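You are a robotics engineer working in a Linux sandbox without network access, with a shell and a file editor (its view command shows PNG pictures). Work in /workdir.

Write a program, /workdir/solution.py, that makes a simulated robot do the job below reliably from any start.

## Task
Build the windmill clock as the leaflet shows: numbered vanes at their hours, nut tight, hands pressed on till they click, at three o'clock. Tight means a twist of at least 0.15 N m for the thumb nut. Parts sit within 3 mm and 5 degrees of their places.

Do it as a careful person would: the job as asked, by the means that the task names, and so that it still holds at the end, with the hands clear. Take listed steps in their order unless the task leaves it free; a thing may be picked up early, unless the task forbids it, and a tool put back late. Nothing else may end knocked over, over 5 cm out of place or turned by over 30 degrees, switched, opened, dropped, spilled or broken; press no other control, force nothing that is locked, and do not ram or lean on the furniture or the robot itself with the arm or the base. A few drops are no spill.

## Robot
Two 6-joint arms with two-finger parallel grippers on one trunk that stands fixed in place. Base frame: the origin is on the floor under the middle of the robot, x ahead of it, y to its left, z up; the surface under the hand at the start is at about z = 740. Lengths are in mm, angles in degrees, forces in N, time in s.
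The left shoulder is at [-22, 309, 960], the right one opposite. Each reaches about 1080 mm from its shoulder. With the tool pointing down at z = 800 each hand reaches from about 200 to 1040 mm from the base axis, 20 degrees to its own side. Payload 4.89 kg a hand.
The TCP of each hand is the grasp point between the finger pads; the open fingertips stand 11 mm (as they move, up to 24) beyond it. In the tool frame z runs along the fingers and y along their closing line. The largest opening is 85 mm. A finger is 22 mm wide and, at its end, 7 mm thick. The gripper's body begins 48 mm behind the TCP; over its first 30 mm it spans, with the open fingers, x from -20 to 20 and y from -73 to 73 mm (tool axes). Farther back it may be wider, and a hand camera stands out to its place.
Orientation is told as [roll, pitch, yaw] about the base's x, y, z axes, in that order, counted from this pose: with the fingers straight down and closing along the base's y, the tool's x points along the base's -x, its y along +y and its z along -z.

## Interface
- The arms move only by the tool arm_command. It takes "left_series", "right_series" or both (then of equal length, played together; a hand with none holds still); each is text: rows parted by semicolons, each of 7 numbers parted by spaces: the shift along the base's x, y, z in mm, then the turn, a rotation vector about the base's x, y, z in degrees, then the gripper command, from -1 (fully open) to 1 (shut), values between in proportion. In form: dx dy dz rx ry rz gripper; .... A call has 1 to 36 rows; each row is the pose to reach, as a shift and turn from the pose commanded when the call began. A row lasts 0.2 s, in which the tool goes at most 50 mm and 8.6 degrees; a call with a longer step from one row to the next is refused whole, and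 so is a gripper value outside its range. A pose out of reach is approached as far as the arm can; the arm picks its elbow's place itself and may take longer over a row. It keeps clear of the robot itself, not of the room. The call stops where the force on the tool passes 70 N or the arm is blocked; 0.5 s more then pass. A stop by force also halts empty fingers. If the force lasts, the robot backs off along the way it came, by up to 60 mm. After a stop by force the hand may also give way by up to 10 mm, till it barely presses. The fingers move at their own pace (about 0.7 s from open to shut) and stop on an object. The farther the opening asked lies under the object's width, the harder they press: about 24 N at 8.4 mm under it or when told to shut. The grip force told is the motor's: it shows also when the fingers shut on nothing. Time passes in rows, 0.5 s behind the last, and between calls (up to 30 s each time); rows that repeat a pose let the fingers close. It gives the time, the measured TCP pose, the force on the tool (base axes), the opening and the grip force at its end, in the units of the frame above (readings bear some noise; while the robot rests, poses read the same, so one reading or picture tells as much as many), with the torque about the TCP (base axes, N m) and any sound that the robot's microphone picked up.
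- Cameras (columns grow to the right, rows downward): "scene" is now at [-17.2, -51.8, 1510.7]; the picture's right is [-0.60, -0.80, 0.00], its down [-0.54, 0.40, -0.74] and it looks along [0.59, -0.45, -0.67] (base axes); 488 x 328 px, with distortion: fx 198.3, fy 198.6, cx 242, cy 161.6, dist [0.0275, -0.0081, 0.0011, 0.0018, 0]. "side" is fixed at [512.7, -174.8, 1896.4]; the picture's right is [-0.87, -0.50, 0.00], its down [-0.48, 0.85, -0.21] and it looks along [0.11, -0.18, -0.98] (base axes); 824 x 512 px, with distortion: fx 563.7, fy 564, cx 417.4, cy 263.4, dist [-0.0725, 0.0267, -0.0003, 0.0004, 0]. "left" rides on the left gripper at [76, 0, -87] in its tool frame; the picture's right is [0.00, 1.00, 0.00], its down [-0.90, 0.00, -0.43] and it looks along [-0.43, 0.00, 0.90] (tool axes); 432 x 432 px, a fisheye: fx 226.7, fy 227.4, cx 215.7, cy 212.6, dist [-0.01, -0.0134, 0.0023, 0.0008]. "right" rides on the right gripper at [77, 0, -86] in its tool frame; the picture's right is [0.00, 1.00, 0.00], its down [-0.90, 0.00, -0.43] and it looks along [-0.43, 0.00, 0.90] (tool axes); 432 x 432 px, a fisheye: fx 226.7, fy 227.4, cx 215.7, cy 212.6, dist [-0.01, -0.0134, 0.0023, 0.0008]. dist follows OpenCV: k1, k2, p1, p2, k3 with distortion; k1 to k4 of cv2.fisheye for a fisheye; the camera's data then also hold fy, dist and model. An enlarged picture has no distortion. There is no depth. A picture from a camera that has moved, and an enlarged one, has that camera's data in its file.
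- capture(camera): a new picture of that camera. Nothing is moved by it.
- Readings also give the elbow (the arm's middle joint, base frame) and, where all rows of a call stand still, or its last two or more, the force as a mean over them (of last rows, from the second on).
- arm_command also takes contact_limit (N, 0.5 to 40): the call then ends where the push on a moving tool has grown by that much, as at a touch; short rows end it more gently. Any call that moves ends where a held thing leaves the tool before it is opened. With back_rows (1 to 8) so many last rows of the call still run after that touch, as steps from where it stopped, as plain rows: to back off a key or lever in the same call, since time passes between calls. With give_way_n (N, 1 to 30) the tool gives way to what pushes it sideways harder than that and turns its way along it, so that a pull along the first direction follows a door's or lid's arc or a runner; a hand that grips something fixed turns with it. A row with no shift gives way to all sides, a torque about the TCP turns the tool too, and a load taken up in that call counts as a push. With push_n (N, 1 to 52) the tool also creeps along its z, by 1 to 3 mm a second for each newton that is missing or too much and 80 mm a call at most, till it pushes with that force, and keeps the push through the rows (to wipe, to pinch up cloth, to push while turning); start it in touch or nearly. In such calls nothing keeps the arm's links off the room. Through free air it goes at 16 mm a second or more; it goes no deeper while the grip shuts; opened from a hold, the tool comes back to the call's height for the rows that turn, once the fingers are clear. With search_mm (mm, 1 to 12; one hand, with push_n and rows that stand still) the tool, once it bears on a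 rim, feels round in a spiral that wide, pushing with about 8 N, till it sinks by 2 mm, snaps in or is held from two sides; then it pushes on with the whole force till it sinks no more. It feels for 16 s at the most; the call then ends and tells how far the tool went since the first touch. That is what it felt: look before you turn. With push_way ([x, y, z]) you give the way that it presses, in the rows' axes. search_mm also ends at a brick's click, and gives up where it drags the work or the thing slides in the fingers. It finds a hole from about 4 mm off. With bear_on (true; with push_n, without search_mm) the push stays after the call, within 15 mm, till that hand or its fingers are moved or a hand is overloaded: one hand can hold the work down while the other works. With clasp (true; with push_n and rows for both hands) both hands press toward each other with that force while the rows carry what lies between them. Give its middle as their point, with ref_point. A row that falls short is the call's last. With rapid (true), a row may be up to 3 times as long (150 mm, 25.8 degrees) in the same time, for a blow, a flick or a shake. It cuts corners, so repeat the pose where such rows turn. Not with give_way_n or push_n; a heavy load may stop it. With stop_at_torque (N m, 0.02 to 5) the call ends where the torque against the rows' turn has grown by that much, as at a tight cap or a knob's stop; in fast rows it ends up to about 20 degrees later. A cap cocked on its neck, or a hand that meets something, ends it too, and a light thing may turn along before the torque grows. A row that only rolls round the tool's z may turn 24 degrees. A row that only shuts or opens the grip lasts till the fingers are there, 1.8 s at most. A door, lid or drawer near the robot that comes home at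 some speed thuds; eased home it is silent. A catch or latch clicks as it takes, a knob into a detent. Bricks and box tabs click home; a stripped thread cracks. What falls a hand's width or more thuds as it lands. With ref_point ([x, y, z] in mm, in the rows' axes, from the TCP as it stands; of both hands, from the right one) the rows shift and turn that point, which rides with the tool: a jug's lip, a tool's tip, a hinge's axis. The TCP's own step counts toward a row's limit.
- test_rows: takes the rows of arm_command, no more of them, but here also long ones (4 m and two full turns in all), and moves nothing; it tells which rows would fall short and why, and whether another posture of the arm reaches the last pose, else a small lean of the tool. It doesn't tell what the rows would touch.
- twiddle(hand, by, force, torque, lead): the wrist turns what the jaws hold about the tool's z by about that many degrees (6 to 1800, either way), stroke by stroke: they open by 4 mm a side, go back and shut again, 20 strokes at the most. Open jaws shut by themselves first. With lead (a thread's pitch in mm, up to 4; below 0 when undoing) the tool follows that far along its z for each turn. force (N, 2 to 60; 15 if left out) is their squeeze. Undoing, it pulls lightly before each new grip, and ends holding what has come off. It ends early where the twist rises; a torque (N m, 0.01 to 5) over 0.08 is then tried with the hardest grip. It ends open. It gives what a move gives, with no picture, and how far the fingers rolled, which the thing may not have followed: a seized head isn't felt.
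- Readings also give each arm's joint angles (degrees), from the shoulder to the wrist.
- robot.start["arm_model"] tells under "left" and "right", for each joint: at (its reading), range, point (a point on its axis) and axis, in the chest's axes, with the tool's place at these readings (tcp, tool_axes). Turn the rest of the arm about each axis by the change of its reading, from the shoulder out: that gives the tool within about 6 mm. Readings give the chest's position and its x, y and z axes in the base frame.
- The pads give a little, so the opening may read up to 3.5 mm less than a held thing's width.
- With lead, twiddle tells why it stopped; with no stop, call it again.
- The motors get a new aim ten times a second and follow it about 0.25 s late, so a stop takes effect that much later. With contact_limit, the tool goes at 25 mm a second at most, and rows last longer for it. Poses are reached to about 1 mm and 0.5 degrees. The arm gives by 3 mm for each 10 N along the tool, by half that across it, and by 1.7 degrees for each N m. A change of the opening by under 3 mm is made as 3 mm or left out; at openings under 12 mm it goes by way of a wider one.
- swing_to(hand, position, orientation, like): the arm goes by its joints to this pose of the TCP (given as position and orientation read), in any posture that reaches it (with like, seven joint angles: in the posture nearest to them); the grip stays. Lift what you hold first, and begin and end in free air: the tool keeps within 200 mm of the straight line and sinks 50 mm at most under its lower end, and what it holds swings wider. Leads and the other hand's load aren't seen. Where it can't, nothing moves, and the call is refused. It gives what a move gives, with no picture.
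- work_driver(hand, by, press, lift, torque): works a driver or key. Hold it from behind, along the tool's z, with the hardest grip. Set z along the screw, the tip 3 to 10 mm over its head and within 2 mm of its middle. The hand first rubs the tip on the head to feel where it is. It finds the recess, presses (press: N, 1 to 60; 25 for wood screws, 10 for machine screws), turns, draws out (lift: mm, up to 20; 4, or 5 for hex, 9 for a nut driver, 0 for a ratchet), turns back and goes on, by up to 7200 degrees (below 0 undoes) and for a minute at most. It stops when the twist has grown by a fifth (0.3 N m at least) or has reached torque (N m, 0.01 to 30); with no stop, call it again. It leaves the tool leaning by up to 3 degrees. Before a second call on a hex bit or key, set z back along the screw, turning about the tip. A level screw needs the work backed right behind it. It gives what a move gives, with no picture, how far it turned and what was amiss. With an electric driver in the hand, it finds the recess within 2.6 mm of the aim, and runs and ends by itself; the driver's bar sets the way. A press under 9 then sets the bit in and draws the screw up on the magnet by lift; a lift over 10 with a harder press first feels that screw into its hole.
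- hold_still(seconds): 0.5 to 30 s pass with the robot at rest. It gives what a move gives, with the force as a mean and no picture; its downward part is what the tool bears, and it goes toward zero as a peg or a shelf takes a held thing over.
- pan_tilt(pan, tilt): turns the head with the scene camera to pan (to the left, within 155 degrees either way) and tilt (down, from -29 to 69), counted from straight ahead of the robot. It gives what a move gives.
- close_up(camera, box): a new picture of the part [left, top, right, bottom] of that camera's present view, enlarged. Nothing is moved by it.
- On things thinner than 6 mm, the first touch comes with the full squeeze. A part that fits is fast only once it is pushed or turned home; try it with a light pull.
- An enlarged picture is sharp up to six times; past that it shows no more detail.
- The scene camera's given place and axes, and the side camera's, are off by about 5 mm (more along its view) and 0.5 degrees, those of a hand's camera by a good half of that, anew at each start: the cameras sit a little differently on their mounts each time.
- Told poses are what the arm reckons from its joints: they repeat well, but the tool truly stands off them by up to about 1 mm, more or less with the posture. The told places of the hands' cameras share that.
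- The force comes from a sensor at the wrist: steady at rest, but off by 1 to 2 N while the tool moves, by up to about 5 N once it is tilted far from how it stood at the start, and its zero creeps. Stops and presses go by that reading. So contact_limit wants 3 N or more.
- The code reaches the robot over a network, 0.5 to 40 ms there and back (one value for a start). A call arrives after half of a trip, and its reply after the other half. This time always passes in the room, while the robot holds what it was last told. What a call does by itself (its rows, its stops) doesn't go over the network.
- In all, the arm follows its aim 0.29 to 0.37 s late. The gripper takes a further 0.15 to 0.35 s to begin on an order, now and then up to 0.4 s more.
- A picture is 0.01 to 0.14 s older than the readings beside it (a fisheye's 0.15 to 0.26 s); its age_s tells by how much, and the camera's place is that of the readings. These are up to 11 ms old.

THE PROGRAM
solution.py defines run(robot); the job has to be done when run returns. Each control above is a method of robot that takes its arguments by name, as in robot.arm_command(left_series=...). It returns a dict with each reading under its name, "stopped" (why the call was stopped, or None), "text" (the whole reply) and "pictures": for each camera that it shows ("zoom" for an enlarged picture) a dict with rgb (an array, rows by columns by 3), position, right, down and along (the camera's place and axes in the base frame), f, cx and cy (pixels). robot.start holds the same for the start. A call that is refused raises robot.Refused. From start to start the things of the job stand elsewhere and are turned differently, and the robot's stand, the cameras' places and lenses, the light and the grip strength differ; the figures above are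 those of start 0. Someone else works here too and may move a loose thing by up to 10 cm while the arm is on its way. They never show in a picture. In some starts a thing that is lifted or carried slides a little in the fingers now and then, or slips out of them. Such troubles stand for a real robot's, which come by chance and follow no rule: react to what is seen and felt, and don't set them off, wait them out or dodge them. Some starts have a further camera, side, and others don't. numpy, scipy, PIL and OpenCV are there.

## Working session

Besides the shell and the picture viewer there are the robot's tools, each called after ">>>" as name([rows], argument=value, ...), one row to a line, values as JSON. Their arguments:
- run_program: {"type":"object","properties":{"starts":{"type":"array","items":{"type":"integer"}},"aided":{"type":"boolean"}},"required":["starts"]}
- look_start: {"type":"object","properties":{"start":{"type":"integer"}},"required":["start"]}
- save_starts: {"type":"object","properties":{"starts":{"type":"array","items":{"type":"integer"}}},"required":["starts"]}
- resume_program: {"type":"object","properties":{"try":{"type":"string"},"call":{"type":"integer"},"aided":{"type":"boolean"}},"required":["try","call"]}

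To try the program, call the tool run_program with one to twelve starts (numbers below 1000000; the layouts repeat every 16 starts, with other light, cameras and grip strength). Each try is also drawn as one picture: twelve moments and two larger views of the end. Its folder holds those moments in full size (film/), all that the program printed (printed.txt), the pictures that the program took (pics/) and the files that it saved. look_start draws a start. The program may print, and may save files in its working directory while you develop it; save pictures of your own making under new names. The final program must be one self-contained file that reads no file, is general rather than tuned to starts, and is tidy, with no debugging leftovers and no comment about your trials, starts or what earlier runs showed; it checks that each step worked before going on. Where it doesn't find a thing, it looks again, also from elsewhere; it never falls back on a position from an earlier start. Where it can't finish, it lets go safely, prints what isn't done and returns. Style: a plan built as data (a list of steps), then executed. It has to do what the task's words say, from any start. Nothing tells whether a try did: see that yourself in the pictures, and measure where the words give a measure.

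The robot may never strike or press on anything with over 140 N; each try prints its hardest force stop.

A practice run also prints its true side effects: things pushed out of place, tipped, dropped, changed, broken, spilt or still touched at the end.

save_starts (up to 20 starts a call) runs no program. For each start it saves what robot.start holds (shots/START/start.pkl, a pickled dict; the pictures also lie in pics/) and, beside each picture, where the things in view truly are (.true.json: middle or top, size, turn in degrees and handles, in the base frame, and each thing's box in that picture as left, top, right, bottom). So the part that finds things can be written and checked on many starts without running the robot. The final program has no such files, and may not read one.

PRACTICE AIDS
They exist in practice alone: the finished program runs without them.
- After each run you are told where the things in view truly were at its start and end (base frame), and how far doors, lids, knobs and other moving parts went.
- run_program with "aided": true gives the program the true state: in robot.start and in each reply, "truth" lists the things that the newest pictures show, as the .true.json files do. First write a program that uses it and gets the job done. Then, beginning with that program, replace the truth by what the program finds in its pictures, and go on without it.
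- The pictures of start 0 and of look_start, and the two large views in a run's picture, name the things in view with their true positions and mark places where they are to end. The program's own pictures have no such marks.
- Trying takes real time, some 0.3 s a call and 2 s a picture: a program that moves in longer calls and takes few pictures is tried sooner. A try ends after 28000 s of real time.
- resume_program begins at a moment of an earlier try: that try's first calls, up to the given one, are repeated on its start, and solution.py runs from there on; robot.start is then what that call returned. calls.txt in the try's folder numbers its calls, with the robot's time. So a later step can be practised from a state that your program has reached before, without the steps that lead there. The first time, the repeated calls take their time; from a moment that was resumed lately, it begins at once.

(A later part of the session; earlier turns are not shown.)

View /workdir/tmp/a.png

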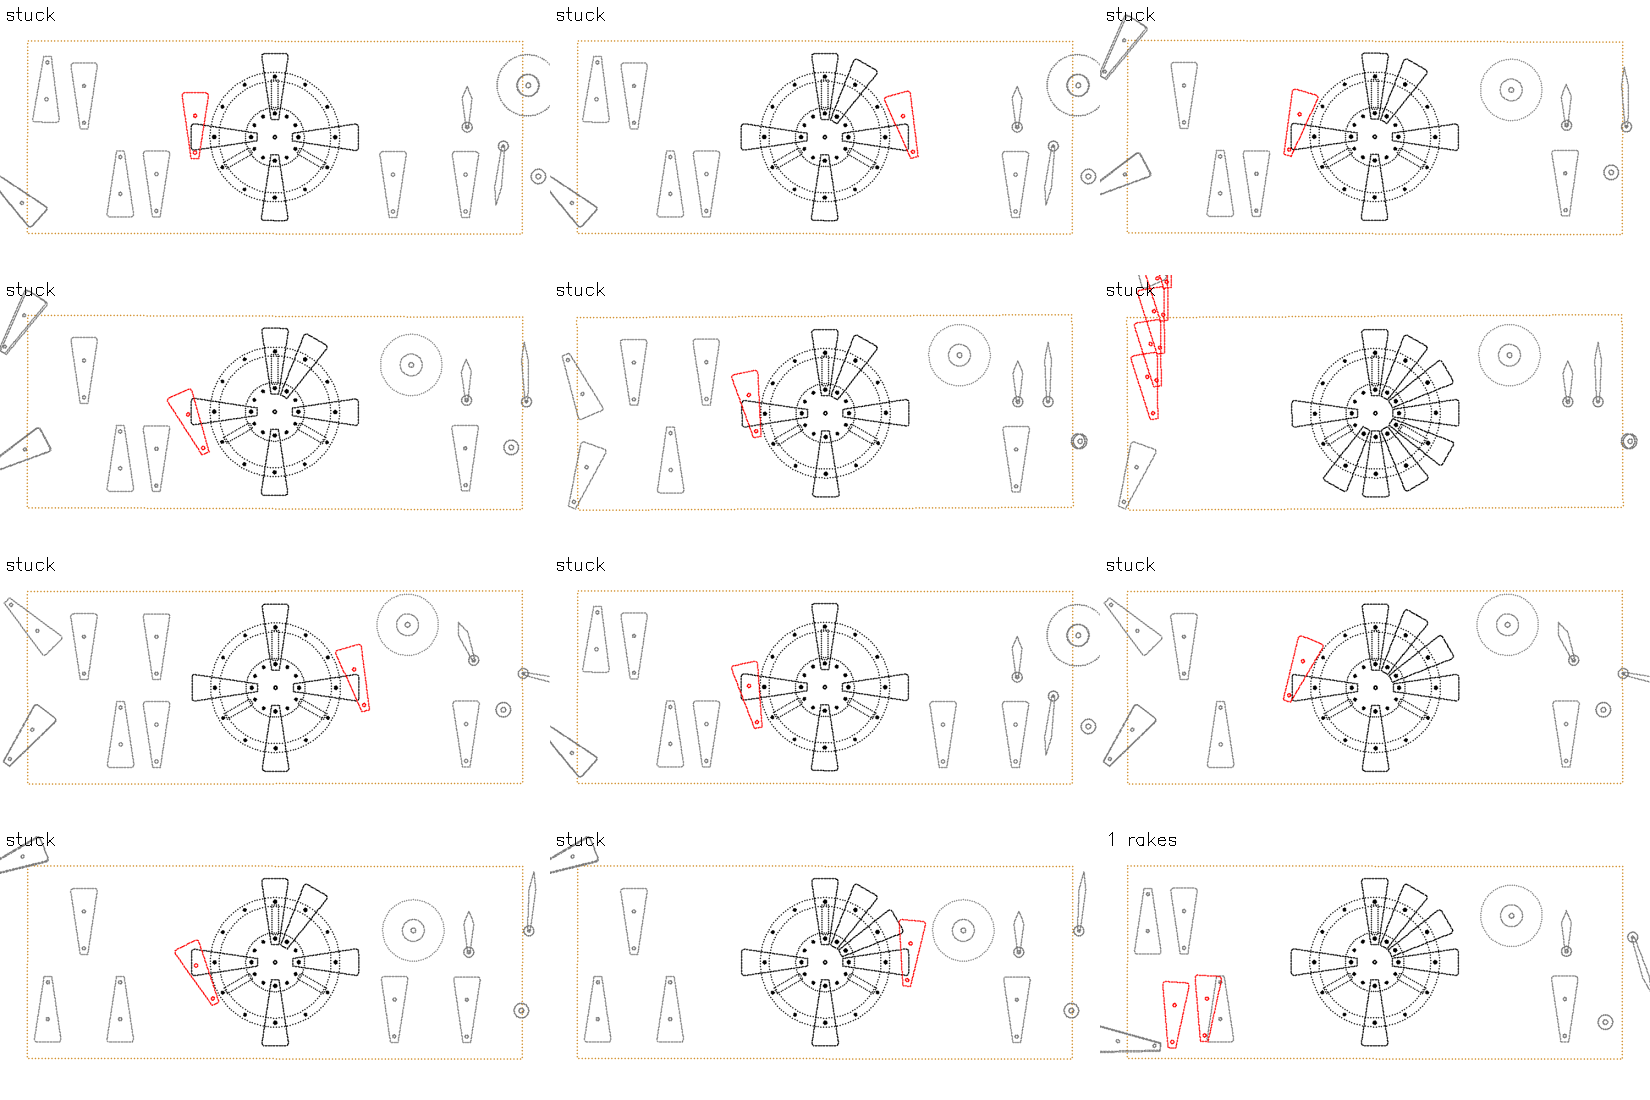

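```bash
cd /workdir && wc -l src/*.py && cat src/a_head.py src/b_shapes.py
```

```text
   98 src/a_head.py
  280 src/b_shapes.py
  226 src/c_vision.py
  148 src/d_arm.py
  343 src/e_scene.py
  204 src/f_planner.py
  425 src/g_job.py
 1724 total
"""Builds the windmill clock: vanes, hub cover, thumb nut, hour hand and minute hand.

Parts are found by fitting their edges in the hand cameras' pictures. Each is picked up, measured
again in the fingers, set on its place under a force limit and checked before the next step begins.
Lengths are in mm and angles in degrees; a pose is a 4 x 4 matrix in the robot's base frame.
"""
import functools
import itertools
from collections import Counter, namedtuple

import cv2
import numpy as np
from scipy.spatial import ConvexHull, KDTree
from scipy.spatial.transform import Rotation

# What to do, in the leaflet's order: a method of Job, the kind of part and the hour at which it points.
Step = namedtuple("Step", "action kind hour", defaults=(None, None))
PLAN = [
    Step("look_round"),
    Step("draw_frame_near"),
    Step("set_vane", "III", 3),
    Step("set_vane", "VI", 6),
    Step("set_vane", "IX", 9),
    *(Step("set_vane", "plain", hour) for hour in (1, 2, 4, 5, 7, 8, 10, 11)),
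    Step("check_parts"),
    Step("set_cover", "cover", 12),
    Step("start_nut", "nut", 12),
    Step("check_parts"),
    Step("tighten_nut", "nut", 12),
    Step("press_hand", "hour hand", 3),
    Step("press_hand", "minute hand", 12),
    Step("check_parts"),
]

TABLE = 740.0          # rough height of the table top
BOARD_THICKNESS = 9.0
FULL_OPENING = 85.0


class Trouble(Exception):
    """A step did not go as planned; it may be tried again."""


# ---------------------------------------------------------------- poses

def rigid(rotation=np.eye(3), place=(0, 0, 0)):
    pose = np.eye(4)
    pose[:3, :3], pose[:3, 3] = rotation, place
    return pose


def turn(x=0.0, y=0.0, z=0.0):
    """The pose that turns by this rotation vector."""
    return rigid(Rotation.from_rotvec([x, y, z], degrees=True).as_matrix())


def shift(x=0.0, y=0.0, z=0.0):
    return rigid(place=(x, y, z))


def level(x, y, z, yaw=0.0):
    return shift(x, y, z) @ turn(z=yaw)


def nudged(pose, change):
    """The pose shifted by change[:3] and turned about its own origin by change[3:], base axes."""
    return rigid(turn(*change[3:])[:3, :3] @ pose[:3, :3], pose[:3, 3] + change[:3])


def difference(pose, start):
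    """The change that nudges start to pose."""
    spin = Rotation.from_matrix(pose[:3, :3] @ start[:3, :3].T).as_rotvec(degrees=True)
    return np.r_[pose[:3, 3] - start[:3, 3], spin]


def apply(pose, points):
    return np.asarray(points, float) @ pose[:3, :3].T + pose[:3, 3]


def lean(pose):
    """How far the pose's z axis is from the vertical, up or down."""
    return np.degrees(np.arccos(np.clip(abs(pose[..., 2, 2]), 0, 1)))


def heading(pose):
    return np.degrees(np.arctan2(pose[1, 0], pose[0, 0]))


def wrapped(angle, period=360.0):
    return (angle + period / 2) % period - period / 2


def unit(vectors):
    return vectors / np.maximum(norm(vectors, axis=-1, keepdims=True), 1e-9)


inv, norm = np.linalg.inv, np.linalg.norm
DOWN = turn(y=180)     # the tool with its fingers straight down, closing along the base's y


# ---------------------------------------------------------------- shapes

class Shape:
    """A thing as points along its edges, round shafts (foot, head, radius) and convex lumps."""

    def __init__(self, points=(), tangents=(), shafts=(), lumps=()):
        self.points, self.tangents = np.reshape(points, (-1, 3)), np.reshape(tangents, (-1, 3))
        self.shafts, self.lumps = list(shafts), list(lumps)

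    def __add__(self, other):
        return Shape(np.vstack([self.points, other.points]),
                     np.vstack([self.tangents, other.tangents]),
                     self.shafts + other.shafts, self.lumps + other.lumps)

    def at(self, pose):
        shafts = [(apply(pose, foot), apply(pose, head), r) for foot, head, r in self.shafts]
        back = inv(pose)
        return Shape(apply(pose, self.points), self.tangents @ pose[:3, :3].T, shafts,
                     [planes @ back for planes in self.lumps])

    def clearance(self, points):
        """About how near the points come to the lumps; below zero if one is inside."""
        return min((points @ planes[:, :3].T + planes[:, 3]).max(1).min(initial=np.inf)
                   for planes in self.lumps)

    def surface(self):
        """Points on its edges and all over its upper faces."""
        def inside(points):
            return np.any([(points @ planes[:, :3].T + planes[:, 3]).max(1) < 0 for planes in self.lumps], axis=0)

        x, y, z = self.points.T
        grid = np.array(list(itertools.product(np.arange(x.min(), x.max(), 6), np.arange(y.min(), y.max(), 6),
                                               np.unique(z.round(1)))))
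        return np.vstack([self.points, grid[inside(grid - (0, 0, 0.2)) & ~inside(grid + (0, 0, 0.2))]])

    def hides(self, points, eye):
        hidden = np.zeros(len(points), bool)
        for planes in self.lumps:
            outside = points @ planes[:, :3].T + planes[:, 3] + 0.15
            rate = (eye - points) @ planes[:, :3].T + 1e-9
            crossing = -outside / rate
            hidden |= (np.where(rate < 0, crossing, 0).max(1).clip(0)
                       < np.where(rate > 0, crossing, 1).min(1).clip(None, 1))
        return hidden

    def edges(self, eye):
        """The points and tangents of the edges and shaft outlines that face the eye."""
        points, tangents = [self.points], [self.tangents]
        for foot, head, radius in self.shafts:
            axis = unit(head - foot)
            toward = eye - foot - axis * np.dot(eye - foot, axis)
            sine = min(radius / max(norm(toward), 1e-6), 1)
            count = int(norm(head - foot) / 1.5)
            stem = foot + np.outer((np.arange(count) + 0.5) / count, head - foot)
            for side in (-1, 1):
                aside = side * np.sqrt(1 - sine ** 2) * np.cross(axis, unit(toward))
                points.append(stem + radius * (sine * unit(toward) + aside))
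                tangents.append(np.tile(axis, (count, 1)))
        points, tangents = np.vstack(points), np.vstack(tangents)
        seen = ~self.hides(points, eye)
        return points[seen], tangents[seen]


def joined(shapes):
    return sum(shapes, Shape())


def circle(radius, corners=96):
    angles = np.arange(corners) * 2 * np.pi / corners
    return radius * np.c_[np.cos(angles), np.sin(angles)]


def mirrored(half):
    """An outline from its half on one side of the x axis."""
    return np.array(half + [(x, -y) for x, y in half[::-1] if y])


def rectangle(x, y):
    return mirrored([(-x, y), (x, y)])


def rim(outline, z, step=2.5):
    loop = np.c_[np.vstack([outline, outline[:1]]), np.full(len(outline) + 1, z)]
    sides = np.diff(loop, axis=0)
    ends = np.cumsum(norm(sides, axis=1))
    count = max(10, round(ends[-1] / step))
    along = (np.arange(count) + 0.5) * ends[-1] / count
    side = np.searchsorted(ends, along)
    tangents = unit(sides[side])
    return Shape(loop[side + 1] - tangents * (ends[side] - along)[:, None], tangents)


def lump(corners):
    return Shape(lumps=[np.unique(ConvexHull(corners).equations.round(6), axis=0)])


def block(outline, bottom, top):
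    return lump([(x, y, z) for x, y in outline for z in (bottom, top)])


def slab(outline, bottom, top, step=2.5):
    return rim(outline, bottom, step) + rim(outline, top, step) + block(outline, bottom, top)


def shaft(radius, bottom, top):
    return (block(circle(radius, 24 if radius > 5 else 8), bottom, top)
            + Shape(shafts=[(np.array([0, 0, bottom]), np.array([0, 0, top]), radius)]))


def disc(radius, bottom, top, step=2.5):
    return shaft(radius, bottom, top) + rim(circle(radius), bottom, step) + rim(circle(radius), top, step)


def hole(radius, z, x=0.0):
    return rim(circle(radius) + (x, 0), z, 1.5)


def fingertip(width):
    """How far the fingertips stand beyond the TCP at this opening."""
    return np.interp(width, [0, 20, 30, 40, 50, 65, 85], [23.8, 24, 23.3, 22.2, 20.7, 17.5, 11])


@functools.lru_cache(None)
def gripper(width):
    """The fingers, their links and the body in the tool frame, with points on the outer corners."""
    half, tip = width / 2, fingertip(width)
    pad = [(half, tip), (half + 7, tip), (half + 14, tip - 20), (half + 14, tip - 38), (half, tip - 38)]
    links = [(half + 6, tip - 32), (half + 20, tip - 32), (half + 31, -48), (12, -48)]
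    shape = block(rectangle(20, 73), -78, -48) + rim(rectangle(20, 73), -48, 10)
    for side in (-1, 1):
        shape += lump([(x, side * y, z) for x in (-11, 11) for y, z in pad])
        shape += lump([(x, side * y, z) for x in (-19, 19) for y, z in links])
        shape += rim(rectangle(11, 3.5) + (0, side * (half + 3.5)), tip, 2)
    return shape


CAMERA_HOUSING = slab(rectangle(40, 25) + (60, 0), -115, -68, 10)
VANE = (slab(mirrored([(-59.9, 6.9), (54.1, 24), (56.2, 23.8), (58.1, 22.8), (59.4, 21.1), (59.8, 19)]), 0, 8.8)
        + hole(2.85, 8.8, -49) + hole(2.85, 8.8, 18))
COVER = disc(55.7, 0, 5.1, 4) + disc(19.9, 5.1, 15.2) + hole(4.35, 15.2)
NUT = slab(circle(13.5, 12), 0, 10, 1.4) + hole(4.3, 10)
HUB = shaft(9, 0, 8.5) + rim(circle(9), 0, 1.5) + rim(circle(9), 9.2, 1.5)
HOUR_HAND = HUB + hole(3.05, 8.5) + slab(mirrored([(0, 2.3), (51.9, 9), (74.2, 0)]), 0, 1.3)
MINUTE_HAND = HUB + hole(2, 8.5) + slab(mirrored([(0, 2.6), (75.6, 6.1), (108.2, 0)]), 0, 1.3)
SPINDLE_TOP = 75.0
RIM_RADIUS, DIAL_RADIUS = 117.8, 153.0        # of the wheel, and of the vanes' ends
THREAD_LENGTH, THREAD_PITCH = 7.7, 1.25       # the nut's way down the spindle, and for each turn
BOARD_SIZE = np.array([350.0, 900.0])
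BOARD = slab(rectangle(*BOARD_SIZE / 2), -BOARD_THICKNESS, 0, 6)


def clock_frame():
    """The wheel with its pins and spindle: origin on the board, x toward twelve o'clock."""
    inner, outer = circle(102.6, 24), circle(RIM_RADIUS, 24)
    shape = disc(53.5, 0, 20, 4) + shaft(4, 20, 55) + disc(2.85, 57, 67.5, 1) + shaft(1.75, 67.5, SPINDLE_TOP)
    shape += joined(rim(circle(radius), z, 5) for radius in (101.6, RIM_RADIUS) for z in (1, 20))
    shape += joined(block([inner[k], outer[k], outer[k - 1], inner[k - 1]], 1, 20) for k in range(24))
    shape += joined(slab(mirrored([(50, 6), (104, 6)]), 4, 17.5, 4).at(turn(z=a)) for a in (0, 120, 240))
    pin = shaft(2.4, 20, 24.6) + rim(circle(2.4), 20) + rim(circle(1.15), 28)
    return shape + joined(pin.at(turn(z=a) @ shift(r)) for a in range(0, 360, 30) for r in (43, 110))


FRAME = clock_frame()
NUMERALS = {  # strokes from bottom to top, as places along the line of writing
    "III": [(-6.5, -6.5), (0, 0), (6.5, 6.5)],
    "VI": [(-3.7, -9), (-3.7, 1.6), (8.3, 8.3)],
    "IX": [(-8.3, -8.3), (-1.6, 9), (9, -1.6)],
}


Grasp = namedtuple("Grasp", "cost tool width opening")
STYLES = ([(0, 1.5, 16, 0), (0, 1.5, 9, 6), (0, 3, 9, 12), (0, 4.5, 9, 24)]     # roll, gap, room, cost
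          + [(roll, 4, 12, 25 + abs(roll)) for roll in (-18, -12, -6, 6, 12, 18)])


@functools.lru_cache(None)
def tilted_tool(roll, pitch):
    return turn(x=roll) @ turn(y=pitch) @ DOWN


def grasps(foot, width, height, cost=0.0, touch=0.0, pitches=range(-30, 55, 6)):
    """Tool poses in a part's frame that grip two sides which rise from the foot, and meet them at x = touch.

    The tool may pitch about the closing line and roll across it. The higher fingertip stays by a gap
    over the foot, and the fingers come down with some room to spare.
    """
    found = []
    for pitch, (roll, gap, room, extra) in itertools.product(pitches, STYLES):
        sine = np.sin(np.radians(pitch))
        middle = gap + 11 * abs(sine)
        if middle - touch * sine < height - 2.5:
            tips = foot @ shift(z=middle - width / 2 * np.sin(np.radians(abs(roll)))) @ tilted_tool(roll, pitch)
            found.append(Grasp(cost + extra + 0.3 * abs(pitch), tips @ shift(z=-fingertip(width)),
                               round(width), round(width) + room))
    return found


def vane_grasps(x):
    """A vane tapers: it is held by the pads' corners at its wide end, or by their edges if these are steep."""
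    cost = 0.25 * abs(x - 15)
    return (grasps(level(x, 0, 0), 35.3 + 0.3 * x, 8.8, cost, 11)
            + grasps(level(x, 0, 0, 180), 35.3 + 0.3 * x, 8.8, cost, -11)
            + grasps(level(x, 0, 0, 180), 32.3 + 0.3 * x, 8.8, cost + 8, 11, range(36, 55, 6)))


def hub_grasps(yaw):
    """A hand is held by its hub; a finger may stand over its blade."""
    blade = 1.5 * bool(yaw % 180)
    return [grasp for x in (0, -4, 4, -7, 7)
            for grasp in grasps(turn(z=yaw) @ shift(x, 0, blade), 18, 9.3 - blade, 5 * blade + 2 * abs(x), -x)]


def nut_grasps(yaw):
    return [grasp for x in (0, -5, 5) for grasp in grasps(turn(z=yaw + 15) @ shift(x), 26, 10, 2 * abs(x), -x)]


class Model:
    """A kind of part.

    face is the height of its plainest outline and symmetry the turn after which it looks the same.
    seat is where it sits on the wheel when it points at twelve, hover the height at which it is lined up
    with the seat, and most_lean how far the tool may lean there. dark are points at which it is black.
    """

    def __init__(self, shape, face, symmetry, seat, hover, most_lean, grasps, dark=()):
        self.shape, self.face, self.symmetry, self.dark = shape, face, symmetry, dark
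        self.seat, self.rise, self.most_lean = seat, hover - seat[2, 3], most_lean
        self.grasps = list(itertools.chain(*grasps))
        self.costs, self.tools = np.array([g.cost for g in self.grasps]), np.array([g.tool for g in self.grasps])


def hand_model(shape, height):
    length = shape.points[:, 0].max()
    dark = np.vstack([hole(5.5, 0).points[::3], np.linspace((12, 0, 0), (0.85 * length, 0, 0), 12)])
    return Model(shape, 0.7, 360, shift(z=height), 82, 13, map(hub_grasps, YAWS), dark)


YAWS = range(0, 360, 30)
VANE_MODEL = Model(VANE, 8.8, 360, shift(92, 0, 20), 38, 50, map(vane_grasps, range(-39, 43, 9)))
MODELS = {
    **{name: VANE_MODEL for name in (*NUMERALS, "plain")},
    "cover": Model(COVER, 5.1, 30, shift(z=29.8), 82, 19, (grasps(level(0, 0, 5.1, yaw), 40, 10) for yaw in YAWS)),
    "nut": Model(NUT, 10, 30, shift(z=45), 82, 13, map(nut_grasps, YAWS)),
    "hour hand": hand_model(HOUR_HAND, 57.4),
    "minute hand": hand_model(MINUTE_HAND, 68),
}


class Part:
    """A part and its pose; score tells how well it was seen."""

    def __init__(self, kind, pose, score=1.0):
        self.kind, self.pose, self.score, self.model = kind, pose, score, MODELS[kind]

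    @property
    def points(self):
        return apply(self.pose, self.model.shape.points)

    @property
    def surface(self):
        return apply(self.pose, self.model.shape.surface)

    @property
    def middle(self):
        points = self.model.shape.points
        return apply(self.pose, (points.min(0) + points.max(0)) / 2)

    def is_at(self, other):
        """Whether the two can only be the same thing."""
        turned = abs(wrapped(heading(self.pose) - heading(other.pose), self.model.symmetry))
        if self.model is not other.model:
            return norm((self.pose - other.pose)[:3, 3]) < 6
        return norm((self.middle - other.middle)[:2]) < (30 if turned < 20 else 12)


def seat(kind, hour):
    return turn(z=-30 * hour) @ MODELS[kind].seat
```

```bash
cd /workdir && cat src/f_planner.py
```

```text
# ---------------------------------------------------------------- how to hold and where to put

RELEASE = 9            # the fingers open by this much to let a part go


def cheapest(costs, allowed):
    """The index of the least finite cost that is allowed, or None."""
    for flat in np.argsort(costs, axis=None)[:np.isfinite(costs).sum()]:
        index = np.unravel_index(flat, costs.shape)
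        if allowed(*index):
            return index
    return None


class Planner:
    """Chooses parts, arms and grasps, places to set a part down, and the way there."""

    RELAY = 70.0       # the cost of setting a part down on its way and taking it anew
    LIFT = 35.0

    def __init__(self, scene):
        self.scene = scene
        self.failures = []     # tool poses at which a grasp went wrong
        self.slips = 0         # how often in a row a load was lost: slanting grasps are shunned the more

    def obstacles(self, but=()):
        scene = self.scene
        frame = apply(scene.wheel, np.vstack([FRAME.surface, (0, 0, SPINDLE_TOP)]))
        return np.vstack([frame] + [part.surface for part in scene.seated + scene.loose if part not in but])

    def efforts(self, tools, lift):
        """What the tool poses cost each arm; infinite if they, or the poses lift higher, are out of reach."""
        return np.array([np.where(arm.reaches(shift(z=lift) @ tools), self.scene.strain(arm, tools), np.inf)
                         for arm in self.scene.arms]) + 0.2 * lean(tools)

    def penalties(self, tools):
        """A cost for poses much like those that have been tried in vain."""
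        return sum(12 * (norm((tools - failed)[..., :3, :] * (40, 40, 40, 1), axis=(-2, -1)) < 14)
                   for failed in self.failures)

    def is_clear(self, tool, widths, obstacles):
        """Whether the hand keeps off the obstacles and the ground at these openings."""
        near = apply(inv(tool), obstacles[norm(obstacles - tool[:3, 3], axis=1) < 170])
        return (CAMERA_HOUSING.clearance(near) > 8
                and self.scene.heights(apply(tool, CAMERA_HOUSING.points), 10).min() > 15
                and all(self.scene.heights(apply(tool, gripper(width).points), 1.5).min() > -0.3
                        and gripper(width).clearance(near) > 1.0 for width in widths))

    def seats(self, kind, hour):
        """The poses in which the part is at its place."""
        return np.array([self.scene.wheel @ seat(kind, hour) @ turn(z=yaw)
                         for yaw in range(0, 360, MODELS[kind].symmetry)])

    def seating(self, kind, hour, tools):
        """The tool poses at the seats for these tools in the part's frame, and their costs by arm."""
        poses = self.seats(kind, hour)[:, None] @ tools
        costs = self.efforts(poses, MODELS[kind].rise)
        return poses, np.where(lean(poses) <= MODELS[kind].most_lean, costs, np.inf)

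    def choose(self, kind, hour):
        """The part, arm and grasp that are best for this place, and whether they do without a relay."""
        scene, model = self.scene, MODELS[kind]
        parts = [part for part in scene.loose if part.kind == kind]
        parts = [part for part in parts if scene.on_wheel(part)] or parts
        picks = np.array([part.pose for part in parts])[:, None] @ model.tools
        puts, put_costs = self.seating(kind, hour, model.tools)
        costs = self.efforts(picks, self.LIFT) + model.costs + self.slips * lean(model.tools)
        costs += np.array([6 * (arm is not scene.working) for arm in scene.arms])[:, None, None]
        costs += np.array([0.02 * norm(part.middle - puts[0, 0, :3, 3]) for part in parts])[:, None]
        costs += self.penalties(picks)
        costs = costs[:, :, None] + np.insert(put_costs, len(puts), self.RELAY, axis=1)[:, None]
        obstacles = [self.obstacles(but=[part]) for part in parts]

        @functools.lru_cache(None)
        def can_pick(p, g):
            return self.is_clear(picks[p, g], (model.grasps[g].width, model.grasps[g].opening), obstacles[p])

        def allowed(_, p, s, g):
            width = model.grasps[g].width
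            return can_pick(p, g) and (s == len(puts) or self.is_clear(puts[s, g], [width + RELEASE], obstacles[p]))

        choice = cheapest(costs, allowed)
        if choice is None:
            return parts[0], None, None, False
        a, p, s, g = choice
        return parts[p], scene.arms[a], model.grasps[g], s < len(puts)

    def prospect(self, part, push):
        """What it costs to push a part this far: it should end in the open, well on the board, and miss the wheel."""
        scene, obstacles = self.scene, self.obstacles(but=[part])
        if part.middle[2] < scene.board[2, 3] - 2.5:
            obstacles = np.vstack([obstacles, apply(scene.board, BOARD.surface)])
        path = part.surface + np.multiply.outer((0, 0.33, 0.67, 1), push)[:, None]
        radii = scene.from_spindle(path)
        if radii.min() < min(radii[0] - 1, DIAL_RADIUS + 10):
            return np.inf
        room = KDTree(obstacles[:, :2]).query(path[1:, :, :2], distance_upper_bound=20)[0].clip(0, 20)
        astray = abs(apply(inv(scene.board), part.middle + push)[:2]) + 100 - BOARD_SIZE / 2
        return (20 - room).mean(1) @ (5, 5, 15) + norm(astray.clip(0)) + 2 * max(DIAL_RADIUS + 10 - radii[-1], 0)

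    def raking(self, part):
        """An arm, a pose for its shut fingers behind the part, and a stroke that pushes it to a better place."""
        scene, options, fingers = self.scene, [], gripper(0).points
        for yaw in range(0, 360, 15):
            frame = level(*part.middle, heading(part.pose) + yaw)
            outline, cost = apply(inv(frame), part.points), self.prospect(part, 65 * frame[:3, 0])
            behind = frame @ shift(outline[abs(outline[:, 1]) < 14, 0].min() - 16)
            for facing, pitch in itertools.product((0, 180), range(-42, 43, 6)):
                tool = behind @ level(-0.2 * abs(pitch), 0, 0, facing) @ tilted_tool(0, pitch) @ shift(z=-fingertip(0))
                tips = apply(tool, fingers)
                rise = 1.5 + max(-scene.heights(tips, 2).min(), part.points[:, 2].min() - tips[:, 2].min())
                options.append((shift(z=rise) @ tool, 75 * frame[:3, 0], cost))
        tools, strokes, costs = map(np.array, zip(*options))
        ends = np.array([shift(*stroke) @ tool for tool, stroke in zip(tools, strokes)])
        costs = costs + self.efforts(tools, self.LIFT) + self.efforts(ends, self.LIFT) + self.penalties(tools)
        obstacles, clock = self.obstacles(), self.obstacles(but=scene.loose)

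        def allowed(_, k):
            way = (apply(inv(shift(*share * strokes[k]) @ tools[k]), clock) for share in (0.25, 0.5, 0.75, 1))
            return self.is_clear(tools[k], [0], obstacles) and all(gripper(0).clearance(near) > 1 for near in way)

        choice = cheapest(costs, allowed)
        if choice is None:
            raise Trouble(f"the {part.kind} lies out of reach")
        return scene.arms[choice[0]], tools[choice[1]], strokes[choice[1]]

    def way_out(self, part):
        """The shift that draws a part out from under the vanes' ends, which it would lift off."""
        wheel = self.scene.wheel
        nearest = min((part.points - wheel[:3, 3])[:, :2], key=norm)
        covered = self.scene.clock.at(wheel).hides(around(part.points, 4), part.middle + (0, 0, 1e4)).any()
        return unit(nearest) * (DIAL_RADIUS + 8 - norm(nearest)) * (covered and norm(nearest) > RIM_RADIUS - 2)

    def rim_grasp(self, arm):
        """A tool pose with the wheel's rim between the fingers, on the side toward this arm."""
        wheel = self.scene.wheel
        toward = np.degrees(np.arctan2(*apply(inv(wheel), arm.base)[1::-1]))
        tools = np.array([wheel @ turn(z=toward + aside) @ level(109.7, 0, 6 + fingertip(16), yaw) @ DOWN
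                          for aside in (0, 15, -15, 30, -30) for yaw in (90, -90)])
        costs = self.efforts(tools, self.LIFT)[self.scene.arms.index(arm)] + np.arange(len(tools))
        obstacles = self.obstacles()
        choice = cheapest(costs, lambda k: self.is_clear(tools[k], [34], obstacles))
        if choice is None:
            raise Trouble("the wheel's rim cannot be grasped")
        return tools[choice]

    def best_seat(self, load):
        """The seat that the arm comes to most easily with its load."""
        _, costs = self.seating(load.kind, load.hour, inv(load.hold)[None])
        seats = self.seats(load.kind, load.hour)
        turns = [abs(wrapped(heading(each) - heading(load.pose))) for each in seats]
        return seats[np.argmin(costs[self.scene.arms.index(load.arm), :, 0].clip(0, 1e3) + 0.02 * np.array(turns))]

    def onward(self, kind, hour, spots):
        """What it costs at best to take a part from each of these spots to its seat."""
        model, obstacles = MODELS[kind], self.obstacles()
        puts, costs = self.seating(kind, hour, model.tools)
        best = np.full(len(spots), 2 * self.RELAY)
        for a, by_seat in enumerate(costs + model.costs):
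            seats, least = by_seat.argmin(0), by_seat.min(0)
            usable = (g for g in np.argsort(least) if least[g] < self.RELAY
                      and self.is_clear(puts[seats[g], g], [model.grasps[g].width + RELEASE], obstacles))
            for g in itertools.islice(usable, 12):
                best = np.minimum(best, least[g] + self.efforts(spots @ model.tools[g], self.LIFT)[a])
        return best

    def free_spot(self, load):
        """A free place on the board where the load can be set down, and taken anew for its seat."""
        scene, model, tool = self.scene, MODELS[load.kind], load.stance @ inv(load.hold)
        middle = Part(load.kind, np.eye(4)).middle * (1, 1, 0)
        spots = np.array([level(x, y, 0, yaw) @ shift(*-middle) for x in range(-140, 141, 20)
                          for y in range(-420, 421, 20) for yaw in range(0, 360, 30)])
        outlines = model.shape.points[::4] @ spots[:, :2, :3].transpose(0, 2, 1) + spots[:, None, :2, 3]
        costs = self.efforts(scene.board @ spots @ tool, self.LIFT)[scene.arms.index(load.arm)]
        usable = np.isfinite(costs) & (abs(outlines) < BOARD_SIZE / 2 - 8).all(axis=(1, 2))
        width, obstacles = round(load.arm.width), self.obstacles()
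        tree = KDTree(apply(inv(scene.board), obstacles)[:, :2])
        room = tree.query(outlines[usable], distance_upper_bound=30)[0].min(1).clip(0, 30)
        on_wheel = norm(outlines[usable] - (inv(scene.board) @ scene.wheel)[:2, 3], axis=-1).min(1) < DIAL_RADIUS + 12
        costs = costs[usable] + 2 * (30 - room) + 150 * on_wheel
        spots, costs = scene.board @ spots[usable][room > 8], costs[room > 8]
        costs += sum(0.02 * norm(spots[:, :3, 3] - pose[:3, 3], axis=1) for pose in (load.pose, scene.wheel))
        choice = cheapest(costs + self.onward(load.kind, load.hour, spots),
                          lambda k: self.is_clear(spots[k] @ tool, [width + RELEASE], obstacles))
        if choice is None:
            raise Trouble(f"there is no room to set the {load.kind} down")
        return spots[choice]

    def route(self, load, target):
        """Tool poses up to the target that keep the load low, yet clear of all that it passes over."""
        arm, obstacles = load.arm, self.obstacles()
        tree = KDTree(obstacles[:, :2])
        moving = np.vstack([apply(load.hold, MODELS[load.kind].shape.points[::2]),
                            gripper(round(arm.width)).points[::2], CAMERA_HOUSING.points])
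        line, lifts = [arm.aim] + arm.line(arm.aim, target, 25), []
        for pose in line:
            points = apply(pose, moving)
            floors = [obstacles[near, 2].max(initial=self.scene.board[2, 3] + 10)
                      for near in tree.query_ball_point(points[:, :2], 26)]
            lifts.append(pose[2, 3] + max((np.array(floors) + 9 - points[:, 2]).max(), 0))
        heights = [max(lifts[max(k - 1, 0):k + 2]) for k in range(len(line))]
        return [arm.within_reach(shift(z=z - pose[2, 3]) @ pose) for pose, z in zip(line, heights)] + [target]
```

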